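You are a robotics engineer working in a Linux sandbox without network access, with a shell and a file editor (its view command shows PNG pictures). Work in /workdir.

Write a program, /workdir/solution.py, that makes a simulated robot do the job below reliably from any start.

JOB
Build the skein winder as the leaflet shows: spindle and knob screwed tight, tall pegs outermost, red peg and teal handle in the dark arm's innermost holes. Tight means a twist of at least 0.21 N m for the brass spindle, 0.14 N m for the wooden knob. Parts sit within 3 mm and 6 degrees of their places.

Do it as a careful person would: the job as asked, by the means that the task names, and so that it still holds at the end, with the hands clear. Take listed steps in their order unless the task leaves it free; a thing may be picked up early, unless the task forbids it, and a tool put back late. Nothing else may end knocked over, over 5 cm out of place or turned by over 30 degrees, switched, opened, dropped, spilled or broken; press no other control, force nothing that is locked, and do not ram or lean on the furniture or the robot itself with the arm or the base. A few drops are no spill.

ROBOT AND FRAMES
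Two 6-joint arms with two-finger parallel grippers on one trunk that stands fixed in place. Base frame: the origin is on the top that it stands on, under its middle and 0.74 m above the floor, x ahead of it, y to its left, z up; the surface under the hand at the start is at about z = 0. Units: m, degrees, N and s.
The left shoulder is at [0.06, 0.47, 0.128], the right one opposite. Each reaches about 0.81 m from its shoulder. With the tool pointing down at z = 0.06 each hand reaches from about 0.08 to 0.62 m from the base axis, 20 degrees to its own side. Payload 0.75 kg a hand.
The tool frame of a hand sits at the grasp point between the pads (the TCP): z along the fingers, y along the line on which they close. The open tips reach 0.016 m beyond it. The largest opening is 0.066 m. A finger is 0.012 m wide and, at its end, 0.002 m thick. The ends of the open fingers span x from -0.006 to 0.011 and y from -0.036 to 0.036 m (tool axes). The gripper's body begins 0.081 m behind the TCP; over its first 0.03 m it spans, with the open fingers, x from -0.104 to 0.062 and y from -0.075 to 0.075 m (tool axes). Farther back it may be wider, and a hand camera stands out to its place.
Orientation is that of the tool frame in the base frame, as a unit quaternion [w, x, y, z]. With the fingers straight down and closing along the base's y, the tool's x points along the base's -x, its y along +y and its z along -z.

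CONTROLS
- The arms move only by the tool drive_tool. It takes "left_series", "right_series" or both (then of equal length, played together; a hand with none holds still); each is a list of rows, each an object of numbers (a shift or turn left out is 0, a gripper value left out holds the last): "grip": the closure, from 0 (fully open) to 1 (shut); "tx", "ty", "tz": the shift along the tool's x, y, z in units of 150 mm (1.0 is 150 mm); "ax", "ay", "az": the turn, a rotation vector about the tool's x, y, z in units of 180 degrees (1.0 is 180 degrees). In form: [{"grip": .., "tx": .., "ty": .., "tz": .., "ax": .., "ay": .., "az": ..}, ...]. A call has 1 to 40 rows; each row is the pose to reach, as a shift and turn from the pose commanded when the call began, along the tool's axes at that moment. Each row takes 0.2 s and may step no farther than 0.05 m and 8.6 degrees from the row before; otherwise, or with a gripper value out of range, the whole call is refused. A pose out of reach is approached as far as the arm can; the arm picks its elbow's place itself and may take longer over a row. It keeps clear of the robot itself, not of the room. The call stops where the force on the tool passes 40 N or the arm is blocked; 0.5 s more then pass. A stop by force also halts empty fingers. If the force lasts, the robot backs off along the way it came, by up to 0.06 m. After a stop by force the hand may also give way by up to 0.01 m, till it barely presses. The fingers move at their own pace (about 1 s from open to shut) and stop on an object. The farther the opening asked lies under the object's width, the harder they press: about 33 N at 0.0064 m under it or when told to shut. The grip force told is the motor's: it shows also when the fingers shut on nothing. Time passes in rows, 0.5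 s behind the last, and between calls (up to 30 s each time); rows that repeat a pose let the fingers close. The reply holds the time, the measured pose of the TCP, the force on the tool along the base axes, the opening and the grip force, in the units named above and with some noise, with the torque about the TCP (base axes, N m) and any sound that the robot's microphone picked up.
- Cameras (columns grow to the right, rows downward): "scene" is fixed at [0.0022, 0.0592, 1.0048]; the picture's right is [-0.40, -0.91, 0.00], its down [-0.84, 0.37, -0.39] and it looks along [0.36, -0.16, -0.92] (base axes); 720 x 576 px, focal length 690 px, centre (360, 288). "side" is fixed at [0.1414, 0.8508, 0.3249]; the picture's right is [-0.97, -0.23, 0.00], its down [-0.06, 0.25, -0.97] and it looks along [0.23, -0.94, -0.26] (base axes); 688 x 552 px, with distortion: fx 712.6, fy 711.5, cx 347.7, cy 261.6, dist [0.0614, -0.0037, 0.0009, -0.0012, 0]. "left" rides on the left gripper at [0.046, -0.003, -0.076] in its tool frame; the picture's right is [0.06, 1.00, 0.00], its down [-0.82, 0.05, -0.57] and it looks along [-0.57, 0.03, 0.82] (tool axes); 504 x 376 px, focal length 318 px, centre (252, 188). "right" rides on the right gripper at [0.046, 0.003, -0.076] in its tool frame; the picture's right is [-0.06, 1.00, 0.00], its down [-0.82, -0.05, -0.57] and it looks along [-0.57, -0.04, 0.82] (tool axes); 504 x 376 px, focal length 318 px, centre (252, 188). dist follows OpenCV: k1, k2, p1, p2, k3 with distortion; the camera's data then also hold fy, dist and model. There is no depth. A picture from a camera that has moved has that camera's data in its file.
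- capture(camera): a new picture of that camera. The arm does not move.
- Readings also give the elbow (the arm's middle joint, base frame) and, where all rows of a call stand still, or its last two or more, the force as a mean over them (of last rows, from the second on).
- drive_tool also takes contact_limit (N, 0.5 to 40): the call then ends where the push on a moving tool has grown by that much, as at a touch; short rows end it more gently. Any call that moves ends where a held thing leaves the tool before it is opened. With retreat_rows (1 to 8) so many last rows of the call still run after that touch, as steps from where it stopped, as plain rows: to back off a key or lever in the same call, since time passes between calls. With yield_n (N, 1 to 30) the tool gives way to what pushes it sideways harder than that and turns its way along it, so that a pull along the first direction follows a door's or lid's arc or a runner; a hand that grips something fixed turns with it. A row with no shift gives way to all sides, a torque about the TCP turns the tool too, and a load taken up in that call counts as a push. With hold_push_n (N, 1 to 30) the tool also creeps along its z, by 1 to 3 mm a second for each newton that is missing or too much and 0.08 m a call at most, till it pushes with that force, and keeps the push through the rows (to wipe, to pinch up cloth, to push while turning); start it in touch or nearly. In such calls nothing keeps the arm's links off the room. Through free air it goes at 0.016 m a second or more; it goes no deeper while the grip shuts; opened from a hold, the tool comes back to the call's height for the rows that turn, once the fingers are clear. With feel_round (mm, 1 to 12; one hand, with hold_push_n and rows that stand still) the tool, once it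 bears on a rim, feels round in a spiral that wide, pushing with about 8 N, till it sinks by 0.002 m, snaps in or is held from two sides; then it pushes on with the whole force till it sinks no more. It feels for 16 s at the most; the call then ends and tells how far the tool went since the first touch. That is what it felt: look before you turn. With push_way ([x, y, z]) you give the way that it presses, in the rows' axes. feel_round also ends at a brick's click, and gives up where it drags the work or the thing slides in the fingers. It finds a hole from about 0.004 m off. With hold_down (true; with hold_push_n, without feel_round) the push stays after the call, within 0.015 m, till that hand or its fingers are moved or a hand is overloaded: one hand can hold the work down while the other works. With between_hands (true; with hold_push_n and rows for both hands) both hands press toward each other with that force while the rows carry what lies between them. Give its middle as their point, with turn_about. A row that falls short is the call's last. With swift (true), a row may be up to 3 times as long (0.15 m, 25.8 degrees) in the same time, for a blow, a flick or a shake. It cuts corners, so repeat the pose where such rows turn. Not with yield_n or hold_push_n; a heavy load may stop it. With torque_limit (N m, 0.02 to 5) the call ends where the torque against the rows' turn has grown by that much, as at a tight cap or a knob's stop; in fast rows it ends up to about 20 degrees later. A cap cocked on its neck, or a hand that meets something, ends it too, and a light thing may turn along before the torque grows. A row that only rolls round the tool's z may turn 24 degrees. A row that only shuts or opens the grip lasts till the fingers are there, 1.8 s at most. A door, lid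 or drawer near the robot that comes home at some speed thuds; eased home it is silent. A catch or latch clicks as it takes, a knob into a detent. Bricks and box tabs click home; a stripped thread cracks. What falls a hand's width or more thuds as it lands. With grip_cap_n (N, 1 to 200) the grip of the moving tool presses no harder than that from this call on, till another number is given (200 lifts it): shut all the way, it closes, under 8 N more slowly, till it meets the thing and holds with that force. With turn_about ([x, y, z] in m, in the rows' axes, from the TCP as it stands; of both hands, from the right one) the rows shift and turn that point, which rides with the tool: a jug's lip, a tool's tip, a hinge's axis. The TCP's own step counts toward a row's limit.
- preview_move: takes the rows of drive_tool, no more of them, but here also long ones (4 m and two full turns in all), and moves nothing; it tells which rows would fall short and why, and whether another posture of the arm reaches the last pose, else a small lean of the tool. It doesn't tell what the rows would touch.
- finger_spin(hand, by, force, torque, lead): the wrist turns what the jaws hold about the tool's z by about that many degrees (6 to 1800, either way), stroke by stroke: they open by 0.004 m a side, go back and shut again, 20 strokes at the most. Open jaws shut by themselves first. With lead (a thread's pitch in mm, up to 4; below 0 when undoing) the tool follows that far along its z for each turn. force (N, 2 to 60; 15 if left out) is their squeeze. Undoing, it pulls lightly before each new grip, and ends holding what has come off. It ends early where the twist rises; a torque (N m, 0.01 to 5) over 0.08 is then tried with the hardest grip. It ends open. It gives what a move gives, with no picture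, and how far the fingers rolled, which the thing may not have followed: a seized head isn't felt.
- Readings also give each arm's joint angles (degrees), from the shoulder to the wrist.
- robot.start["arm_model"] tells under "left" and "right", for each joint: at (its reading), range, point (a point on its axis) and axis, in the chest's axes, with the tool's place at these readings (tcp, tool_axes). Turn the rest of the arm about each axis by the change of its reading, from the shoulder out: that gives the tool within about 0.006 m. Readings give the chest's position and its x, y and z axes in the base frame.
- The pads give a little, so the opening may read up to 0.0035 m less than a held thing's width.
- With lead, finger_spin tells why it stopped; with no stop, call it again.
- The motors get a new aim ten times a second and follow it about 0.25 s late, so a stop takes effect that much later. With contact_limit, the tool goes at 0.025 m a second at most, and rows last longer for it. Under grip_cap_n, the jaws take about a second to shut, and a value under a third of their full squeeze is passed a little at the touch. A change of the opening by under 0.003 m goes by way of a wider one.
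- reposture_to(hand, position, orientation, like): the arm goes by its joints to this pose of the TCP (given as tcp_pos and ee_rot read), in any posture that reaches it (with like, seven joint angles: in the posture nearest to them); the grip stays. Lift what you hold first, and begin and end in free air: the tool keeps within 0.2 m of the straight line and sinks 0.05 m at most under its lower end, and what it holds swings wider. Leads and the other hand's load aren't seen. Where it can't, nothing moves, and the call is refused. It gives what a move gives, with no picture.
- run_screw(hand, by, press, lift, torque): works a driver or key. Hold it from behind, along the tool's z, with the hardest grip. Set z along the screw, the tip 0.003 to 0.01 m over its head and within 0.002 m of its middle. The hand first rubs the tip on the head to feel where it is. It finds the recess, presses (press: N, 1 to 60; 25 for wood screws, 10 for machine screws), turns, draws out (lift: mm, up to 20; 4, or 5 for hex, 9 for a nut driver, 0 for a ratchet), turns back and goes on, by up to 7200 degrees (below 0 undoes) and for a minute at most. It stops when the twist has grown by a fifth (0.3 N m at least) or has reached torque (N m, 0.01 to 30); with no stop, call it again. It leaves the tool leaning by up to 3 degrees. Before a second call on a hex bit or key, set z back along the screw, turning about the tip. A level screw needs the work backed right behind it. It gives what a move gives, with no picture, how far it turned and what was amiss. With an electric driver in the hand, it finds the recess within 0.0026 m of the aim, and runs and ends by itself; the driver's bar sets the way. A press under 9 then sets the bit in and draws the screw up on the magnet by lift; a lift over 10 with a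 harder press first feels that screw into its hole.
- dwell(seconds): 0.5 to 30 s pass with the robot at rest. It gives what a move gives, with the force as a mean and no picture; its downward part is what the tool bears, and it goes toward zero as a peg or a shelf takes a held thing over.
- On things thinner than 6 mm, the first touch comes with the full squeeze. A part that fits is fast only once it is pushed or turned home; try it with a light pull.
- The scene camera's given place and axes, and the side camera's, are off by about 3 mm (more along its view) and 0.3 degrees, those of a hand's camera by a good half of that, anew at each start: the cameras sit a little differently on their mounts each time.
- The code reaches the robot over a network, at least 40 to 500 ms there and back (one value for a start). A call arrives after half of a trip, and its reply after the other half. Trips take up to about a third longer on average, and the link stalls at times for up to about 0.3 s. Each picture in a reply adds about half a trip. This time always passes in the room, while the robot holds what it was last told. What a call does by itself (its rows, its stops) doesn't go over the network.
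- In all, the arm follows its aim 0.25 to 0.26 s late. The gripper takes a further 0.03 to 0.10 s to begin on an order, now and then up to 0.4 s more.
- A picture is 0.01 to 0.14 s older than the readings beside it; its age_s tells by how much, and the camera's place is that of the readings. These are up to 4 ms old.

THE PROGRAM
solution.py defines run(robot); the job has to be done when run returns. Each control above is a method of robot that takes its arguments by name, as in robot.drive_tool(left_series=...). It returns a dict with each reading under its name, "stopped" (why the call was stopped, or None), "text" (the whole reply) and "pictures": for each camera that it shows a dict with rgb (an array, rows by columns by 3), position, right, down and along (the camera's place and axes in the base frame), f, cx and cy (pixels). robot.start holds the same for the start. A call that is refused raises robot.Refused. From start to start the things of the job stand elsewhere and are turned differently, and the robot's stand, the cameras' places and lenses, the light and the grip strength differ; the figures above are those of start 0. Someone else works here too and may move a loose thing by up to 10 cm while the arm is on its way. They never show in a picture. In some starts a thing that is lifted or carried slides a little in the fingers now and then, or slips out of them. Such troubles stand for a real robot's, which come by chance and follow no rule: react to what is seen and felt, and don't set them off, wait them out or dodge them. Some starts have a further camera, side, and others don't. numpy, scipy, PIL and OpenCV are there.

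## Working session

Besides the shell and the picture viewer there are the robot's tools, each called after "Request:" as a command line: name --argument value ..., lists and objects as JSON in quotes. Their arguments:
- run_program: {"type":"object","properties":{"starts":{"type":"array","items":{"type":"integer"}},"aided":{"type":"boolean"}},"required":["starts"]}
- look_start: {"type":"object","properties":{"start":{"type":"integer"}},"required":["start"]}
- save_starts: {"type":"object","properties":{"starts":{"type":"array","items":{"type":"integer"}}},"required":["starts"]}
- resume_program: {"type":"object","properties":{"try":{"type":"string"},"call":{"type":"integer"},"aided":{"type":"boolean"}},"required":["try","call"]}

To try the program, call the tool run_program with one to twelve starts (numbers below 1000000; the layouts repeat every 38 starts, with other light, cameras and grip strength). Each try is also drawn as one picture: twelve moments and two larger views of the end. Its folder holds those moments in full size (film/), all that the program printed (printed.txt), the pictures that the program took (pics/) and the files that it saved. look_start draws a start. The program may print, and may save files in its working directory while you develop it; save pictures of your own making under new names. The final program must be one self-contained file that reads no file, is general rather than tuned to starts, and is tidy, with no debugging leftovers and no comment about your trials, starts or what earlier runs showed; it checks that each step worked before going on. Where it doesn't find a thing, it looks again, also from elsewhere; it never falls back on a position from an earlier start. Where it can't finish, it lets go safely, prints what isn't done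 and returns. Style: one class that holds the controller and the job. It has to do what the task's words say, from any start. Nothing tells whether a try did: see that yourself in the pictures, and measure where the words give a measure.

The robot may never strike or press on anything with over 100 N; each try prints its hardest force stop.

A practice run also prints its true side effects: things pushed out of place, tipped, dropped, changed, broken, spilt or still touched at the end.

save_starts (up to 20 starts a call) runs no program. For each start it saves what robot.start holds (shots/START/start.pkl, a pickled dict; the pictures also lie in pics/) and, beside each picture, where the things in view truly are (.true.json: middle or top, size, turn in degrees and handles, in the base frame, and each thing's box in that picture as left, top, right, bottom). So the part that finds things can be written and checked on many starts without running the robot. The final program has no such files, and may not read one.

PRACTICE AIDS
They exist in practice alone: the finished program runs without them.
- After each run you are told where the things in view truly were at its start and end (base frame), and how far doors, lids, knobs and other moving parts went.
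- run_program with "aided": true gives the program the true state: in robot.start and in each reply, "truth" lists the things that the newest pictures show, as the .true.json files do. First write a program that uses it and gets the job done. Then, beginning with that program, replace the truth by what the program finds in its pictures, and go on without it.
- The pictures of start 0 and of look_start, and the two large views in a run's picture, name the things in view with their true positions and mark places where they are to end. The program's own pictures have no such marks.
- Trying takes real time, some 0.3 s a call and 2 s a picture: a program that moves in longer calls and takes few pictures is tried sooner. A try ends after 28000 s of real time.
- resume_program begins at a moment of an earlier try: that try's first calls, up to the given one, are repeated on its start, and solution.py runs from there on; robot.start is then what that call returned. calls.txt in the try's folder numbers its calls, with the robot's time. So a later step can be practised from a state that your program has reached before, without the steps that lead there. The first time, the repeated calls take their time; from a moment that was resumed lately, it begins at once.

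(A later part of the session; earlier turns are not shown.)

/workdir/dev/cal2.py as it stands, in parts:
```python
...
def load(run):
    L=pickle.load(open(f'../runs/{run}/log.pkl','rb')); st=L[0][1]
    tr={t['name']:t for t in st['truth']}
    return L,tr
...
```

View /workdir/dev/v.png

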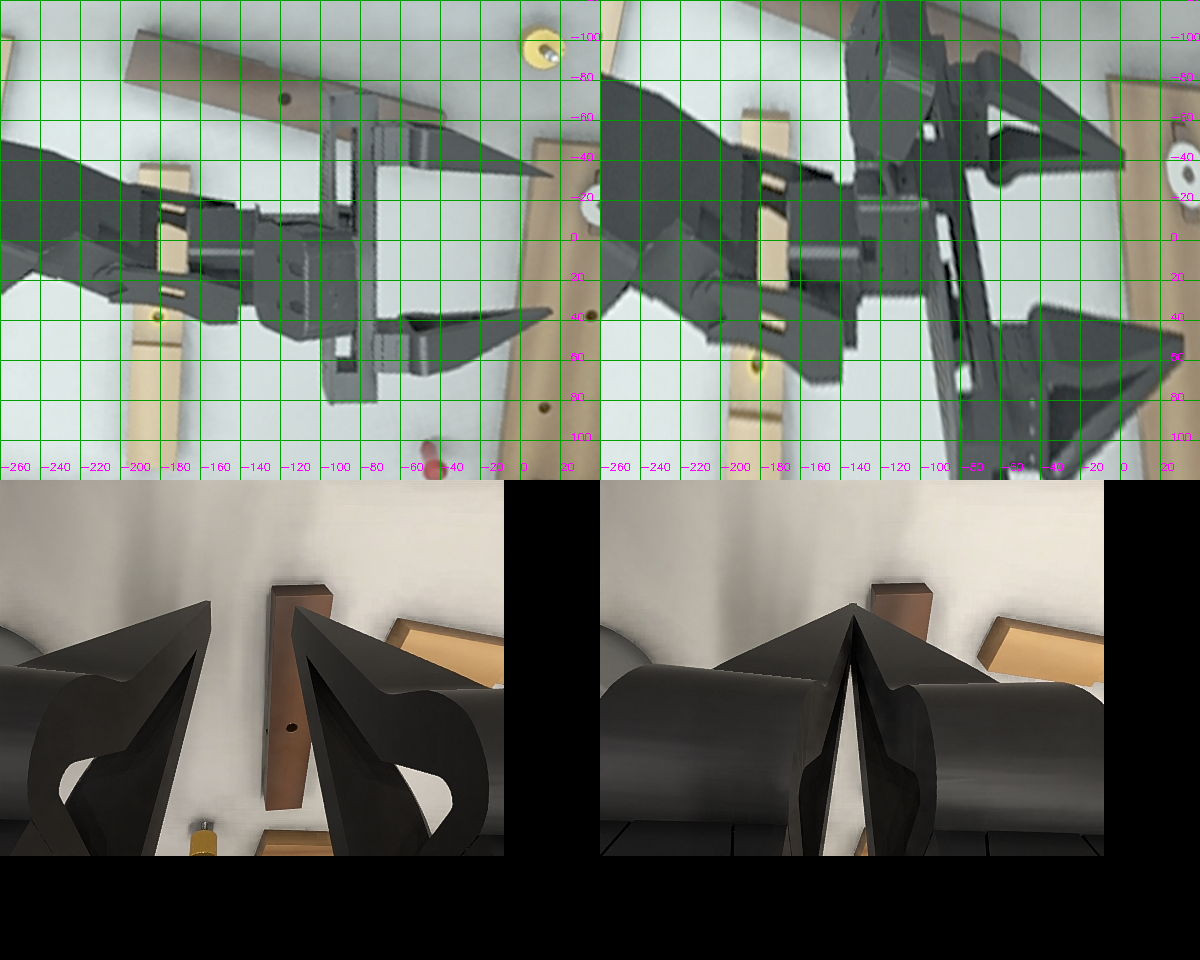

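```bash
cd /workdir; ls dev; cat dev/base0.py; cat dev/geo.py
```

```text
__pycache__
ba_006_start0.pkl
ba_006_start4.pkl
base0.py
cal1.py
cal2.py
cal3.py
cal4.py
cal5.py
cal6.py
cal7.py
cal8.py
col.py
fit_006_start0.pkl
fit_006_start4.pkl
geo.py
lay.py
lay2.py
m0.png
m18.png
m27.png
m36.png
m9.png
mont.py
ortho.py
plot.py
v.png
v2.png
import numpy as np, cv2, os, pickle, time
from scipy.spatial.transform import Rotation as Rot
np.set_printoptions(precision=4,suppress=True,linewidth=200)
def q2R(q): return Rot.from_quat([q[1],q[2],q[3],q[0]]).as_matrix()
def rv(R): return Rot.from_matrix(R).as_rotvec()
def Rv(v): return Rot.from_rotvec(v).as_matrix()
DOWN=np.diag([-1.,1,-1])
def down(yaw=0,pitch=0):
    return Rv([0,0,np.radians(yaw)])@Rv([0,-np.radians(pitch),0])@DOWN
class B:
    def __init__(s,robot):
        s.r=robot; s.last=robot.start
        s.cmd={h:s.pose(h) for h in('left','right')}
        s.log=[]
    def pose(s,h): return np.array(s.last[h+'_tcp_pos']),q2R(s.last[h+'_ee_rot'])
    def rows(s,h,p,R,step=0.03,astep=8,grip=None,hold=0):
        p0,R0=s.cmd[h]
        d=R0.T@(np.array(p)-p0); w=rv(R0.T@R)
        n=max(1,int(np.ceil(max(np.linalg.norm(d)/step,np.degrees(np.linalg.norm(w))/astep))))
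        rows=[]
        for k in list(range(1,n+1))+[n]*hold:
            a=d*k/n/0.15; b=w*k/n/np.pi
            r=dict(tx=a[0],ty=a[1],tz=a[2],ax=b[0],ay=b[1],az=b[2])
            if grip is not None: r['grip']=grip
            rows.append({k:float(v) for k,v in r.items()})
        return rows
    def go(s,h,p,R=None,step=0.03,astep=8,grip=None,hold=0,v=True,**kw):
        if R is None: R=s.cmd[h][1]
        rows=s.rows(h,p,R,step,astep,grip,hold)
        s.last=s.r.drive_tool(**{h+'_series':rows},**kw)
        s.cmd[h]=(np.array(p,float),R)
        s.log.append(('go',h,s.cmd[h],{k:v for k,v in s.last.items()}))
        if s.last['stopped']:
            print('STOP',s.last['stopped'],s.last[h+'_elbow'],s.last[h+'_joint angles']); s.cmd[h]=s.pose(h)
        if v: s.show(h)
        return s.last
    def show(s,h):
        m=s.pose(h); c=s.cmd[h]
        print(f"t{s.last['t']:.1f} {h} cmd",c[0],'err mm',(m[0]-c[0])*1000,'deg',np.degrees(rv(m[1]@c[1].T)).round(2),'F',s.last[h+'_ft_force'],'T',s.last[h+'_ft_torque'],'w',s.last[h+'_gripper_width'],s.last[h+'_finger_force'],'stop',s.last['stopped'],list(s.last.get('pictures',{})))
    def cap(s,c,tag=''):
        r=s.r.capture(camera=c)
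        s.log.append(('cap',c,tag,{k:v for k,v in r.items()},dict(s.last)))
        return r
    def save(s):
        pickle.dump(s.log,open('log.pkl','wb'))
L1=np.hypot(0.3,0.06); A1=np.arctan2(0.06,0.3); L2=0.3; L3=0.2
SH={'left':np.array([0.06,0.47,0.128]),'right':np.array([0.06,-0.47,0.128])}
def Rx(a): c,s=np.cos(a),np.sin(a); return np.array([[1,0,0],[0,c,-s],[0,s,c]])
def Ry(a): c,s=np.cos(a),np.sin(a); return np.array([[c,0,s],[0,1,0],[-s,0,c]])
def Rz(a): c,s=np.cos(a),np.sin(a); return np.array([[c,-s,0],[s,c,0],[0,0,1]])
TOOL=np.array([[0,0,1.],[0,1,0],[-1,0,0]])
def fk(h,q):
    R=Rz(q[0])@Ry(q[1]); p=SH[h]+R@np.array([0.06,0,0.3])
    R=R@Ry(q[2]-np.pi/2); p=p+R[:,0]*L2
    R=R@Rx(q[3])@Ry(q[4]); p=p+R[:,0]*L3
    return p,R@Rx(q[5])@TOOL
def joints(h,r):
    q=np.radians(np.array(r[h+'_joint angles'])[[0,1,3,4,5,6]])
    if h=='left': q=q*np.array([-1,1,1,-1,1,-1])
    return q
def ik(h,p,R):
    w=np.array(p)-R[:,2]*L3-SH[h]
    q0=np.arctan2(w[1],w[0]); r=np.hypot(w[0],w[1]); d=np.hypot(r,w[2])
    if d>L1+L2-0.002: return None
    a=np.arccos((L1*L1+d*d-L2*L2)/(2*L1*d)); b=np.arccos((L1*L1+L2*L2-d*d)/(2*L1*L2))
    q1=np.arctan2(r,w[2])-a-A1; q2=np.pi-b+A1
    M=(Rz(q0)@Ry(q1+q2-np.pi/2)).T@R@TOOL.T
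    q4=np.arccos(np.clip(M[0,0],-1,1)); q3=np.arctan2(M[1,0],-M[2,0]); q5=np.arctan2(M[0,1],M[0,2])
    return np.array([q0,q1,q2,q3,q4,q5])
CAM={'left':np.array([0.046,-0.003,-0.076]),'right':np.array([0.046,0.003,-0.076])}
def lookat(h,tgt,dist,pitch,yaw=None):
    tgt=np.array(tgt,float)
    if yaw is None: yaw=np.degrees(np.arctan2(*(tgt-SH[h])[1::-1]))
    R=down(yaw,pitch)
    ray=R@np.array([-0.30,0,0.954])
    return tgt-ray*dist-R@CAM[h],R
import numpy as np, cv2
from scipy.spatial.transform import Rotation as Rot
from scipy.ndimage import map_coordinates, gaussian_filter
def Rv(v): return cv2.Rodrigues(np.asarray(v,float))[0]
def rv(R): return Rot.from_matrix(R).as_rotvec()
def frame(p=(0,0,0),R=np.eye(3)):
    T=np.eye(4); T[:3,:3]=R; T[:3,3]=p; return T
def inv(T): return frame(-T[:3,:3].T@T[:3,3],T[:3,:3].T)
def app(T,P): return np.asarray(P)@T[:3,:3].T+T[:3,3]
def nudge(T,d): return frame(T[:3,3]+d[:3],Rv(d[3:])@T[:3,:3])
def camT(pic): 
    R=np.stack([pic['right'],pic['down'],pic['along']],1); U,_,V=np.linalg.svd(R)
    return frame(pic['position'],U@V)
def pix(pic,P):
    z=np.maximum(P[...,2],1e-3); x=P[...,0]/z; y=P[...,1]/z
    if pic.get('dist') is not None:
        k1,k2,p1,p2,k3=pic['dist']; r2=np.minimum(x*x+y*y,1); g=1+r2*(k1+r2*(k2+r2*k3))
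        x,y=x*g+2*p1*x*y+p2*(r2+2*x*x),y*g+p1*(r2+2*y*y)+2*p2*x*y
    return np.stack([x*pic['f']+pic['cx']-.5,y*pic.get('fy',pic['f'])+pic['cy']-.5],-1)
def bar(L,W,H,notch,up,holes,hr,rings=()):
    a,n,h=L/2,notch/2,H/2
    if up:
        out=[(-a,0),(a,0),(a,H),(n,H),(n,h),(-n,h),(-n,H),(-a,H)]; mid=(0,h)
    else:
        out=[(-a,0),(-n,0),(-n,h),(n,h),(n,0),(a,0),(a,H),(-a,H)]; mid=(h,H)
    return dict(out=out,W=W,boxes=[((-a,-W/2,0),(-n,W/2,H)),((n,-W/2,0),(a,W/2,H)),((-n,-W/2,mid[0]),(n,W/2,mid[1]))],
        holes=[(x,0,mid[1] if x==0 else H,hr) for x in holes]+[(0,0,mid[1],r) for r in rings])
def slab(L,W,H,holes=()):
    a=L/2
    return dict(out=[(-a,0),(a,0),(a,H),(-a,H)],W=W,boxes=[((-a,-W/2,0),(a,W/2,H))],holes=list(holes))
def turned(prof,holes=()): return dict(prof=np.array(prof,float)/1000,holes=list(holes))
def samples(M,eye,step,nc=None):
    """points, tangents; fixed topology when the eye and step are fixed"""
    P,Tn=[],[]
    def seg(a,b,n):
        t=(np.arange(n)+.5)/n; P.append(np.array(a)+np.outer(t,np.subtract(b,a))); Tn.append(np.tile(np.subtract(b,a)/np.linalg.norm(np.subtract(b,a)),(n,1)))
    cnt=(lambda l:nc) if nc else (lambda l:max(2,int(l/step)))
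    if 'out' in M:
        o=M['out']; w=M['W']/2
        for (x0,z0),(x1,z1) in zip(o,o[1:]+o[:1]):
            l=np.hypot(x1-x0,z1-z0)
            for y in(-w,w): seg((x0,y,z0),(x1,y,z1),cnt(l))
            seg((x0,-w,z0),(x0,w,z0),cnt(2*w))
    for x,y,z,r in M['holes']:
        a=np.arange(20)*np.pi/10
        P.append(np.stack([x+r*np.cos(a),y+r*np.sin(a),z+0*a],1)); Tn.append(np.stack([-np.sin(a),np.cos(a),0*a],1))
    ok=[np.ones(len(p),bool) for p in P]
    if 'prof' in M:
        pr=M['prof']; rho=np.hypot(*eye[:2]); phi=np.arctan2(eye[1],eye[0])
        d=np.diff(pr,axis=0); d/=np.linalg.norm(d,axis=1)[:,None]; nz,nr=-d[:,1],d[:,0]
        for k in range(len(d)):
            if nr[k]<0.05: continue
            c=(pr[k,1]-nz[k]/nr[k]*(eye[2]-pr[k,0]))/rho
            for s in(-1,1):
                a=phi+s*np.arccos(np.clip(c,-1,1)); u=np.array([np.cos(a),np.sin(a),0])
                seg(u*pr[k,1]+[0,0,pr[k,0]],u*pr[k+1,1]+[0,0,pr[k+1,0]],cnt(np.linalg.norm(pr[k+1]-pr[k])*2)); ok.append(np.full(len(P[-1]),abs(c)<1))
        for k in range(1,len(d)):
            z,r=pr[k]; turn=d[k-1,0]*d[k,1]-d[k-1,1]*d[k,0]
            a=np.arange(48)*np.pi/24; u=np.stack([np.cos(a),np.sin(a),0*a],1); p=u*r+[0,0,z]; v=eye-p
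            f=[(v*u).sum(1)*nr[j]+v[:,2]*nz[j]>0 for j in(k-1,k)]
            P.append(p); Tn.append(np.stack([-u[:,1],u[:,0],0*a],1))
            ok.append((f[0]!=f[1])&(turn<0)|(f[0]&f[1]&(abs(turn)>0.95)))
    return np.vstack(P),np.vstack(Tn),np.concatenate(ok)
def hidden(M,eye,P,eps=0.00015):
    D=P-eye; D=np.where(np.abs(D)<1e-9,1e-9,D); h=np.zeros(len(P),bool)
    for lo,hi in M.get('boxes',()):
        a=(np.array(lo)+eps-eye)/D; b=(np.array(hi)-eps-eye)/D
        t0=np.minimum(a,b).max(1); t1=np.maximum(a,b).min(1)
        h|=(t0<t1)&(t0<1)&(t1>0)
    if 'prof' in M:
        for (z0,r0),(z1,r1) in zip(M['prof'][:-1],M['prof'][1:]):
            if z1-z0<3*eps: continue
            a=(z0+eps-eye[2])/D[:,2]; b=(z1-eps-eye[2])/D[:,2]
            t0=np.maximum(np.minimum(a,b),0); t1=np.minimum(np.maximum(a,b),1)
            k=(r1-r0)/(z1-z0); e=r0-eps+k*(eye[2]-z0); g=k*D[:,2]
            A=D[:,0]**2+D[:,1]**2-g*g; Bq=D[:,:2]@eye[:2]-e*g; C=eye[0]**2+eye[1]**2-e*e
            for t in(t0,t1,np.clip(-Bq/np.where(np.abs(A)<1e-12,1e-12,A),t0,t1)):
                h|=(t0<t1)&(A*t*t+2*Bq*t+C<0)
    return h
def feat(rgb):
    a=np.log(rgb.astype(np.float32)+18)
    return np.dstack([a.mean(2),(a[...,0]-a[...,2])*1.2,(a[...,0]+a[...,2]-2*a[...,1])*0.8])
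def profile(F,uv,n,rng,ds=0.5):
    s=np.arange(-rng-1.5,rng+1.51,ds); t=np.stack([-n[:,1],n[:,0]],1); acc=0
    for o in(-1,0,1):
        q=(uv[:,None]+t[:,None]*o+n[:,None]*s[None,:,None]).astype(np.float32)
        acc=acc+cv2.remap(F,q[...,0],q[...,1],cv2.INTER_LINEAR,borderMode=cv2.BORDER_REPLICATE)/3
    return s,acc
```

```bash
cd /workdir; cat dev/cal1.py; cat dev/cal8.py; cat dev/col.py; cat dev/lay2.py; cat dev/mont.py
```

```text
from geo import *
from base0 import *
from geo import Rv
import sys
from scipy.optimize import least_squares
G0=dict(fn=37,an=31,hr=4.4,cr=4.5,ir=4,orr=7,h1=55,h2=95,h3=135)
def models(G):
    g={k:v/1000 for k,v in G.items()}; H=[0]+[s*g[k] for k in('h1','h2','h3') for s in(-1,1)]
    return {'winder foot':bar(.22,.036,.02,g['fn'],1,[],g['ir'],[g['orr']]),'cross foot':bar(.22,.036,.02,g['fn'],0,[0],g['cr']),
     'pale arm':bar(.3,.03,.016,g['an'],1,H,g['hr']),'dark arm':bar(.3,.03,.016,g['an'],0,H,g['hr']),'peg board':slab(.16,.275,.018)}
def fingermask(rgb):
    a=rgb.astype(int); m=((a.max(2)<85)&(a.max(2)-a.min(2)<14)).astype(np.uint8)
    m=cv2.morphologyEx(m,cv2.MORPH_OPEN,np.ones((5,5)))
    n,l,st,_=cv2.connectedComponentsWithStats(m); k=[i for i in range(1,n) if st[i,4]>4000]
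    return cv2.dilate(np.isin(l,k).astype(np.uint8),np.ones((9,9)))>0
def visible(pic,C,things,step=0.004,nc=None):
    out=[]
    for i,(M,T) in enumerate(things):
        P,Tn,ok=samples(M,app(inv(T),C[:3,3]),step,nc); W=app(T,P)
        for M2,T2 in things: ok&=~hidden(M2,app(inv(T2),C[:3,3]),app(inv(T2),W))
        Q=app(inv(C),W); uv=pix(pic,Q); h,w=pic['rgb'].shape[:2]
        ok&=(Q[:,2]>0.02)&(uv[:,0]>3)&(uv[:,1]>3)&(uv[:,0]<w-4)&(uv[:,1]<h-4)
        ij=np.clip(uv,0,[w-1,h-1]).astype(int); ok&=~pic['mask'][ij[:,1],ij[:,0]]
        t=pix(pic,app(inv(C)@T,P+Tn*1e-4))-uv; t/=np.linalg.norm(t,axis=1)[:,None]+1e-12
        out.append((np.where(ok)[0],P[ok],uv[ok],np.stack([-t[ok,1],t[ok,0]],1)))
    return out
def measure(pic,uv,n,rng):
    s,c=profile(pic['lin'],uv,n,rng); f=feat(c)
    g=np.linalg.norm(f[:,4:]-f[:,:-4],axis=2); s2=s[2:-2]
    pk=(g>=np.roll(g,1,1))&(g>=np.roll(g,-1,1)); pk[:,[0,-1]]=False
    sc=pk*np.minimum(g,0.35)*np.exp(-.5*(s2/(rng*.6))**2); k=sc.argmax(1); i=np.arange(len(k))
    gl=np.linalg.norm(c[:,4:]-c[:,:-4],axis=2)
    kk=np.clip(k[:,None]+np.arange(-3,4),0,len(s2)-1); w=gl[i[:,None],kk]; w=np.maximum(w-0.5*w.max(1)[:,None],0)+1e-9
    return (w*s2[kk]).sum(1)/w.sum(1),np.clip((g[i,k]*pk[i,k]-0.04)/0.15,0,1)
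def coarse(pic,C,things):
    V=visible(pic,C,things); uv=np.vstack([v[2] for v in V]); n=np.vstack([v[3] for v in V])
    F=cv2.GaussianBlur(feat(pic['rgb']),(0,0),2); gx=cv2.Sobel(F,-1,1,0)/8; gy=cv2.Sobel(F,-1,0,1)/8
    gx[pic['mask']]=0; gy[pic['mask']]=0; h,w=F.shape[:2]; best=(-1,)
    K=np.linspace(-.1,.1,21)
    Q=np.c_[(uv+.5-[pic['cx'],pic['cy']])/pic['f'],np.ones(len(uv))][::2]; n=n[::2]
    for a in K:
      for b in K:
        for c in K[4:-4:2]:
            p=pix(pic,Q@Rv([a,b,c])); ij=np.clip(p,0,[w-1,h-1]).astype(int)
            e=np.minimum(np.linalg.norm(gx[ij[:,1],ij[:,0]]*n[:,:1]+gy[ij[:,1],ij[:,0]]*n[:,1:],axis=1),0.06).sum()
            if e>best[0]: best=(e,a,b,c)
    return C@frame(R=Rv(best[1:]))
def fitcam(pic,C,things,ranges=(12,8,8,5,5,3,3,2)):
    for rng in ranges:
        V=visible(pic,C,things); W=np.vstack([app(T,v[1]) for v,(M,T) in zip(V,things)])
        uv=np.vstack([v[2] for v in V]); n=np.vstack([v[3] for v in V]); s,w=measure(pic,uv,n,rng)
        f=lambda d:np.r_[w*(((pix(pic,app(inv(nudge(C,d)),W))-uv)*n).sum(1)-s),d*50]
        r=least_squares(f,np.zeros(6),loss='cauchy',f_scale=rng/5); C=nudge(C,r.x)
    e=r.fun[:-6][w>0.5]
    return C,np.median(np.abs(e)),(np.abs(e)<1).mean(),len(e)
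def draw(pic,C,things,sc=2):
    im=cv2.resize(pic['rgb'][...,::-1],None,fx=sc,fy=sc,interpolation=cv2.INTER_CUBIC)
    for v in visible(pic,C,things,0.002):
        for u in v[2]: cv2.circle(im,tuple(np.round(((u+.5)*sc-.5)*16).astype(int).tolist()),10,(0,255,0),-1,cv2.LINE_AA,4)
    return im
def prep(pic):
    pic['mask']=fingermask(pic['rgb']); pic['lin']=pic['rgb'].astype(np.float32); return pic
def truthT(t): return frame([t['centre'][0],t['centre'][1],0],Rz(np.radians(t['yaw'])))
from cal7 import *
cal=calib('006_start0','left')[0]
L=[e for e in pickle.load(open('../runs/009_start0/log.pkl','rb')) if e[0]=='cap']
ims=[]
Tr=frame(L[0][4]['left_tcp_pos'],q2R(L[0][4]['left_ee_rot']))
for e,ax in zip(L[5:],(1,0)):
    pic=e[3]['pictures']['scene']; Tr=frame(e[4]['left_tcp_pos'],q2R(e[4]['left_ee_rot']))
    Cn=inv(frame(L[0][4]['left_tcp_pos'],q2R(L[0][4]['left_ee_rot'])))@camT(L[0][3]['pictures']['left'])
    T=cal(Tr@Cn)@inv(Cn)
    U,Z=np.meshgrid(np.arange(-120,120,.5),np.arange(-260,40,.5),indexing='ij'); P=np.zeros(U.shape+(3,)); P[...,ax]=U/1000; P[...,2]=Z/1000
    uv=pix(pic,app(inv(camT(pic))@T,P)).astype(np.float32)
    o=cv2.remap(pic['rgb'][...,::-1].copy(),uv[...,0],uv[...,1],cv2.INTER_CUBIC); o=(255*(o/255)**.6).astype(np.uint8)
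    for z in range(-260,40,20): cv2.line(o,((z+260)*2,0),((z+260)*2,999),(0,160,0),1); cv2.putText(o,str(z),((z+260)*2,470),0,.35,(255,0,255))
    for x in range(-120,120,20): cv2.line(o,(0,(x+120)*2),(999,(x+120)*2),(0,160,0),1); cv2.putText(o,str(x),(570,(x+120)*2),0,.35,(255,0,255))
    ims.append(o)
ims+=[e[3]['pictures']['left']['rgb'][...,::-1] for e in (L[2],L[4])]
mont(ims,2,1,'v.png')
from cal1 import *
from lay2 import truth
import json
def balance(rgb):
    a=np.log(rgb.astype(np.float32)+4); l=a.mean(2); c=a-l[...,None]
    m=(l>np.percentile(l,55))&(l<np.log(250))&(np.abs(c).max(2)<0.2)
    ref=np.median(a[m],0); a=a-ref
    return np.dstack([a.mean(2),a[...,0]-a[...,2],a[...,1]-(a[...,0]+a[...,2])/2])
pts={'winder foot':[(x,0,.02) for x in(-.08,-.05,.05,.08)],'cross foot':[(x,0,.02) for x in(-.08,-.05,.05,.08)],'pale arm':[(x,0,.016) for x in(-.115,-.075,.075,.115)],'dark arm':[(x,0,.016) for x in(-.115,-.075,.075,.115)],
 'peg board':[(x,y,.018) for x in(-.05,0.02,.06) for y in(-.05,0.01)],'red peg':[(0,0,.04)],'teal handle':[(0,0,.05)],'brass spindle':[(0,0,.022)],'wooden knob':[(0,0,.01)],'nylon washer':[(.009,0,.029),(-.009,0,.029)],'tall peg':[(0,0,.095)]}
cols=dict(zip(pts,[(0,200,255),(0,0,120),(0,160,255),(60,0,90),(0,110,200),(0,0,255),(160,160,0),(0,220,220),(120,0,200),(200,0,0),(0,180,0)]))
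im=np.full((600,1500,3),255,np.uint8); S={}
for s in range(38):
    d=pickle.load(open(f'../shots/{s}/start.pkl','rb'))
    for c in('scene','side'):
        pic=d['pictures'][c]; F=balance(pic['rgb'])
        for t in json.load(open(f'../shots/{s}/pics/000_{c}.true.json'))['things']:
            if t['name'] in pts and t['tilt']==0:
                uv=np.round(pix(pic,app(inv(camT(pic))@truthT(t),np.array(pts[t['name']])))).astype(int)
                for u,v in uv:
                    if 0<=u<F.shape[1] and 0<=v<F.shape[0]:
                        f=F[v,u]; S.setdefault(t['name'],[]).append(f)
                        cv2.circle(im,(int(300+f[1]*250),int(300-f[2]*400)),2,cols[t['name']],-1); cv2.circle(im,(int(1050+f[1]*250),int(130-f[0]*200)),2,cols[t['name']],-1)
for n,v in S.items():
    v=np.array(v); v=v[np.hypot(v[:,1],v[:,2])>.13] if n!='nylon washer' else v
    print(n.ljust(14),'l',np.percentile(v[:,0],[3,25,50,75,97]).round(2),'sat',np.percentile(np.hypot(v[:,1],v[:,2]),[3,25,50,75,97]).round(2),'hue',np.percentile(np.degrees(np.arctan2(v[:,2],v[:,1])),[3,25,50,75,97]).round(0))
import json,pickle,numpy as np
def truth(s):
    T={}
    import glob
    for f in glob.glob(f'/workdir/shots/{s}/pics/*.true.json'):
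        for t in json.load(open(f))['things']:
            T[(t['name'],tuple(t['centre']))]=t
    return list(T.values())
if __name__=='__main__':
  for s in range(38):
    T=truth(s)
    out=[]
    for n in ['red peg','teal handle','brass spindle','wooden knob']:
        for t in T:
            if t['name']==n: out.append(f"{n[:5]} {t['centre'][0]:.2f},{t['centre'][1]:.2f} z{t['foot_top_z'][0]*1000:.0f}-{t['foot_top_z'][1]*1000:.0f} t{t['tilt']}")
    odd=[(t['name'],t['tilt']) for t in T if t['tilt']>0 and t['name'] not in ['red peg','teal handle','brass spindle','wooden knob']]
    pb=[(t['centre'][:2],t['yaw']) for t in T if t['name']=='peg board']
    print(s,' | '.join(out),odd,pb)
  names={}
  for s in range(38):
    for t in truth(s): names.setdefault(t['name'],[]).append(t['centre']+t['size'])
  for n,v in names.items():
    v=np.array(v); print(n,len(v),v.min(0),v.max(0))
import sys, cv2, numpy as np
def mont(files, cols, scale, out, labels=None):
    ims=[cv2.imread(f) if isinstance(f,str) else f for f in files]
    ims=[cv2.resize(i,None,fx=scale,fy=scale,interpolation=cv2.INTER_AREA if scale<1 else cv2.INTER_CUBIC) for i in ims]
    h=max(i.shape[0] for i in ims); w=max(i.shape[1] for i in ims)
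    rows=(len(ims)+cols-1)//cols
    M=np.zeros((rows*h,cols*w,3),np.uint8)
    for k,i in enumerate(ims):
        M[k//cols*h:k//cols*h+i.shape[0],k%cols*w:k%cols*w+i.shape[1]]=i
        if labels: cv2.putText(M,str(labels[k]),(k%cols*w+5,k//cols*h+18),0,0.55,(0,255,255),1,cv2.LINE_AA)
    cv2.imwrite(out,M)
if __name__=='__main__':
    out,cols,scale=sys.argv[1],int(sys.argv[2]),float(sys.argv[3])
    fs=sys.argv[4:]
    mont(fs,cols,scale,out,[f.split('/')[-1][:-4] for f in fs])
```

View /workdir/start0/pics/000_scene.png

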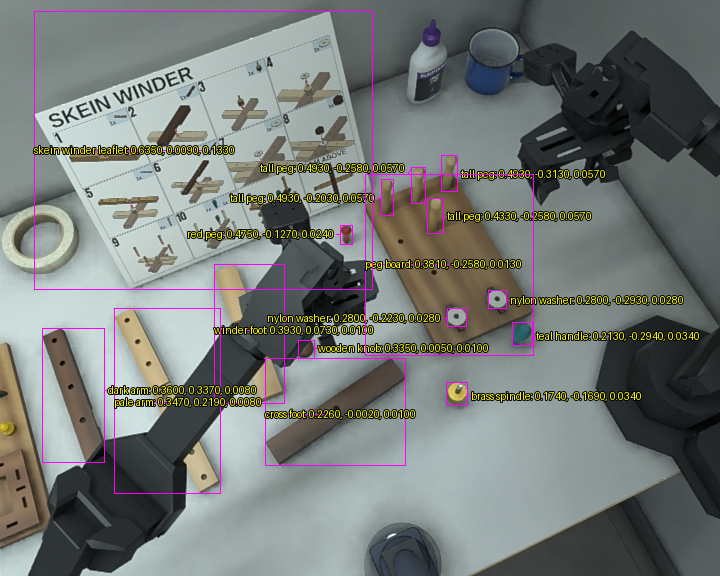

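```bash
cd /workdir; cat shots/7/pics/000_scene.true.json | python3 -c "
import json,sys
d=json.load(sys.stdin); print({k:v for k,v in d.items() if k!='things'})
for t in d['things']: print(t)
"; cat dev/cal4.py; cat dev/cal7.py; cat dev/ortho.py; ls runs runs/009_start0; cat runs/009_start0/calls.txt | head -20
```

```text
{'time_s': 0.0}
{'name': 'winder foot', 'centre': [0.316, -0.033, 0.01], 'size': [0.22, 0.036, 0.02], 'yaw': -82.0, 'tilt': 0, 'foot_top_z': [0.0, 0.02], 'box': [291, 321, 445, 368]}
{'name': 'cross foot', 'centre': [0.198, 0.062, 0.01], 'size': [0.22, 0.036, 0.02], 'yaw': -108.0, 'tilt': 0, 'foot_top_z': [0.0, 0.02], 'box': [358, 227, 510, 298]}
{'name': 'nylon washer', 'centre': [0.234, -0.245, 0.028], 'size': [0.028, 0.028, 0.003], 'yaw': -90.0, 'tilt': 0, 'foot_top_z': [0.026, 0.029], 'box': [210, 278, 230, 297]}
{'name': 'nylon washer', 'centre': [0.233, -0.315, 0.028], 'size': [0.028, 0.028, 0.003], 'yaw': -90.0, 'tilt': 0, 'foot_top_z': [0.026, 0.029], 'box': [160, 277, 181, 297]}
{'name': 'pale arm', 'centre': [0.222, 0.221, 0.008], 'size': [0.3, 0.03, 0.016], 'yaw': 4.0, 'tilt': 0, 'foot_top_z': [0.0, 0.016], 'box': [523, 176, 559, 383]}
{'name': 'dark arm', 'centre': [0.358, 0.356, 0.008], 'size': [0.3, 0.03, 0.016], 'yaw': 1.0, 'tilt': 0, 'foot_top_z': [0.0, 0.016], 'box': [619, 270, 647, 476]}
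{'name': 'tall peg', 'centre': [0.447, -0.225, 0.057], 'size': [0.018, 0.018, 0.099], 'yaw': -90.0, 'tilt': 0, 'foot_top_z': [0.007, 0.106], 'box': [219, 431, 239, 454]}
{'name': 'tall peg', 'centre': [0.446, -0.28, 0.057], 'size': [0.018, 0.018, 0.099], 'yaw': -90.0, 'tilt': 0, 'foot_top_z': [0.007, 0.106], 'box': [177, 431, 201, 454]}
{'name': 'tall peg', 'centre': [0.446, -0.335, 0.057], 'size': [0.018, 0.018, 0.099], 'yaw': -90.0, 'tilt': 0, 'foot_top_z': [0.007, 0.106], 'box': [135, 431, 162, 455]}
{'name': 'tall peg', 'centre': [0.386, -0.28, 0.057], 'size': [0.018, 0.018, 0.099], 'yaw': -90.0, 'tilt': 0, 'foot_top_z': [0.007, 0.106], 'box': [177, 389, 201, 409]}
{'name': 'red peg', 'centre': [0.398, -0.095, 0.024], 'size': [0.018, 0.018, 0.048], 'yaw': 159.0, 'tilt': 0, 'foot_top_z': [0.0, 0.048], 'box': [318, 396, 331, 410]}
{'name': 'teal handle', 'centre': [0.131, -0.305, 0.034], 'size': [0.024, 0.024, 0.067], 'yaw': -110.0, 'tilt': 0, 'foot_top_z': [0.0, 0.067], 'box': [164, 204, 185, 223]}
{'name': 'brass spindle', 'centre': [0.298, -0.421, 0.014], 'size': [0.028, 0.027, 0.069], 'yaw': 179.0, 'tilt': 90, 'foot_top_z': [-0.005, 0.032], 'box': [74, 323, 123, 342]}
{'name': 'wooden knob', 'centre': [0.136, -0.217, 0.01], 'size': [0.03, 0.03, 0.02], 'yaw': 17.0, 'tilt': 0, 'foot_top_z': [0.0, 0.02], 'box': [230, 210, 252, 231]}
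{'name': 'slotted arch', 'centre': [0.393, 0.477, 0.035], 'size': [0.1, 0.004, 0.053], 'yaw': -90.0, 'tilt': 0, 'foot_top_z': [0.009, 0.062], 'box': [682, 394, 720, 402]}
{'name': 'yellow bird', 'centre': [0.338, 0.503, 0.04], 'size': [0.048, 0.012, 0.069], 'yaw': -90.0, 'tilt': 0, 'foot_top_z': [0.005, 0.074]}
from cal1 import *
def chain(h,q):
    P=[];A=[];R=Rz(q[0]);p=SH[h]; P+=[p,p];A+=[np.array([0,0,1.]),R[:,1]]
    R=R@Ry(q[1]); p=p+R@np.array([0.06,0,0.3]); P.append(p);A.append(R[:,1])
    R=R@Ry(q[2]-np.pi/2); p=p+R[:,0]*L2; P.append(p);A.append(R[:,0]); R=R@Rx(q[3]);P.append(p);A.append(R[:,1])
    R=R@Ry(q[4]);P.append(p);A.append(R[:,0]); return np.array(P),np.array(A),p+R[:,0]*L3,R
def grav(h,q):
    P,A,tcp,R=chain(h,q); tool=(R@Rx(q[5]))
    ms=[(0.8,(P[1]+P[2])/2+(P[2]-P[1])*.2,1),(0.75,(P[2]+P[3])/2,2),(0.7,P[3]+R[:,0]*.09+tool[:,2]*0.015,5)]
    return np.array([sum(A[j]@np.cross(c-P[j],[0,0,-9.8*m]) for m,c,k in ms if k>=j) for j in range(6)])
if __name__=='__main__':
 for run in sys.argv[1:]:
  D,_=pickle.load(open(f'ba_{run}.pkl','rb'))
  L=pickle.load(open(f'../runs/{run}/log.pkl','rb')); go=[e for e in L if e[0]=='go']
  for h in('left','right'):
    d=[x for x in D if x[0]==h]; Cn=inv(d[0][2])@d[0][4]; Q=np.array([ik(h,(x[4]@inv(Cn))[:3,3],(x[4]@inv(Cn))[:3,:3]) for x in d]); tau=np.array([grav(h,q) for q in Q])
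    Cn=inv(d[0][2])@d[0][4]; dirs=np.sign(np.diff(Q,axis=0,prepend=Q[:1]))
    def res(x,mode):
        r=[]
        for q,t,e,s in zip(Q,tau,d,dirs):
            dq=x[:6]+(x[12:18]*t if 'g' in mode else 0)+(x[18:24]*s if 'b' in mode else 0)
            C=frame(*fk(h,q+dq))@Cn@frame(x[6:9],Rv(x[9:12]))
            if 'B' in mode: C=frame(x[24:27],Rv(x[27:30]))@C
            w=1 if e[3]>200 else .3
            Tt=e[1]@inv(Cn); Tm=C@inv(Cn)
            r+=[np.r_[(Tm-Tt)[:3,3]*1000,np.degrees(rv(C[:3,:3]@e[1][:3,:3].T))*3]*w]
        return np.r_[np.ravel(r),x*np.r_[[3]*6,[200]*3,[100]*3,[5]*6,[10]*6,[30]*6]]
    for mode in("B","gB"):
        r=least_squares(res,np.zeros(30),args=(mode,)); e=r.fun[:-30].reshape(-1,6); x=r.x
        print(run,h,mode.ljust(3),'rms',(np.sqrt((e**2).mean(0))/[1,1,1,3,3,3]).round(2),'off',np.degrees(x[:6]).round(1),'cam',(x[6:9]*1000).round(1),np.degrees(x[9:12]).round(1), 'g',np.degrees(x[12:18]).round(2) if 'g' in mode else '',np.degrees(x[18:24]).round(2) if 'b' in mode else '',np.r_[x[24:27]*1000,np.degrees(x[27:])].round(1) if 'B' in mode else '')
from cal4 import *
from mont import mont
def calib(run,h):
    D,Ts=pickle.load(open(f'ba_{run}.pkl','rb')); d=[x for x in D if x[0]==h]; Cn=inv(d[0][2])@d[0][4]
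    def model(x,C0):
        T=C0@inv(Cn); q=ik(h,T[:3,3],T[:3,:3])
        return frame(x[12:15],Rv(x[15:18]))@frame(*fk(h,q+x[:6]))@Cn@frame(x[6:9],Rv(x[9:12]))
    def res(x):
        return np.r_[np.ravel([np.r_[(model(x,e[4])-e[1])[:3,3]*1000,np.degrees(rv(model(x,e[4])[:3,:3]@e[1][:3,:3].T))*3] for e in d if e[3]>200]),x*np.r_[[3]*6,[200]*3,[100]*3,[30]*6]]
    x=least_squares(res,np.zeros(18)).x
    return (lambda C0:model(x,C0)),Ts
if __name__=='__main__':
    cal={h:calib('006_start0',h)[0] for h in('left','right')}
    L=[e for e in pickle.load(open('../runs/005_start0/log.pkl','rb')) if e[0]=='cap']
    import json
    p=cv2.imread('../runs/004_start0/pics/'+sorted(f for f in os.listdir('../runs/004_start0/pics') if 'left.png' in f)[-1])[...,::-1].copy()
    j=json.load(open('../runs/004_start0/pics/'+sorted(f for f in os.listdir('../runs/004_start0/pics') if 'left.json' in f)[-1])); j['rgb']=p
    pics=[(e[1],e[3]['pictures'][e[1]]) for e in L]+[('left',j)]
    ims=[]
    for k,xy,zr in((0,(.174,-.169),(-5,75)),(1,(.213,-.294),(-5,75)),(9,(.475,-.127),(-10,70)),(3,(.335,.005),(-15,65)),(2,(.28,-.223),(0,80)),(7,(.433,-.258),(35,115))):
        h,pic=pics[k]; C=cal[h](camT(pic)); v=np.r_[xy,0]-C[:3,3]; v[2]=0; v/=np.linalg.norm(v); u=np.cross(v,[0,0,1])
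        s=10; w=25 if k in(2,) else 18; Z,U=np.meshgrid(np.arange(zr[1],zr[0],-1/s),np.arange(-w,w,1/s),indexing='ij')
        uv=pix(pic,app(inv(C),np.r_[xy,0]+U[...,None]*u/1000+Z[...,None]*np.array([0,0,.001]))).astype(np.float32)
        o=cv2.remap(pic['rgb'][...,::-1].copy(),uv[...,0],uv[...,1],cv2.INTER_CUBIC)
        for z in range(zr[0],zr[1],5): y=(zr[1]-z)*s; cv2.line(o,(0,y),(999,y),(0,200,0),1); cv2.putText(o,str(z),(0,y),0,.4,(255,0,255))
        for x in range(-15,16,5): cv2.line(o,((x+w)*s,0),((x+w)*s,999),(0,200,0),1)
        ims.append(o)
    cv2.imwrite('v.png',np.hstack(ims[:5]))
    cv2.imwrite('v2.png',ims[5][:400])
import numpy as np, cv2, pickle
def proj(pic,P):
    d=P-pic['position']; z=d@pic['along']; x=d@pic['right']/z; y=d@pic['down']/z
    if pic.get('dist') is not None:
        k1,k2,p1,p2,k3=pic['dist']; r2=x*x+y*y; g=1+r2*(k1+r2*(k2+r2*k3))
        x,y=x*g+2*p1*x*y+p2*(r2+2*x*x),y*g+p1*(r2+2*y*y)+2*p2*x*y
    return np.stack([x*pic['f']+pic['cx'],y*pic.get('fy',pic['f'])+pic['cy']],-1)
def ortho(pic,z=0,res=0.0025,x=(-0.15,0.8),y=(-0.7,0.7)):
    X,Y=np.meshgrid(np.arange(x[1],x[0],-res),np.arange(y[1],y[0],-res),indexing='ij')
    uv=proj(pic,np.stack([X,Y,X*0+z],-1)).astype(np.float32)
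    return cv2.remap(pic['rgb'],uv[...,0]-0.5,uv[...,1]-0.5,cv2.INTER_LINEAR)
if __name__=='__main__':
    from mont import mont
    ims=[];S=[1,2,6,18,21,22,24,31,36]
    for s in S:
        d=pickle.load(open(f'../shots/{s}/start.pkl','rb'))
        o=ortho(d['pictures']['scene'])[...,::-1].copy()
        for y in np.arange(-0.6,0.61,0.2): cv2.line(o,(int((0.7-y)/0.0025),0),(int((0.7-y)/0.0025),400),(0,200,0),1)
        for x in np.arange(0,0.81,0.2): cv2.line(o,(0,int((0.8-x)/0.0025)),(600,int((0.8-x)/0.0025)),(0,200,0),1)
        ims.append(o)
    mont(ims,3,1,'v.png',S)
runs:
003_start0
004_start0
005_start0
006_start0
006_start4
007_start0
008_start1
009_start0

runs/009_start0:
calls.txt
film
film.png
log.pkl
pics
printed.txt
solution.py
1 1.7 s drive_tool
2 4.7 s drive_tool
3 6.5 s drive_tool
4 6.9 s capture
5 9.1 s drive_tool
6 9.4 s capture
7 11.9 s drive_tool
8 12.2 s capture
9 14.4 s drive_tool
10 14.8 s capture
11 17.0 s drive_tool
12 17.4 s capture
13 20.2 s drive_tool
14 22.4 s drive_tool
15 24.7 s drive_tool
16 25.1 s capture
17 27.5 s drive_tool
18 27.8 s capture
```

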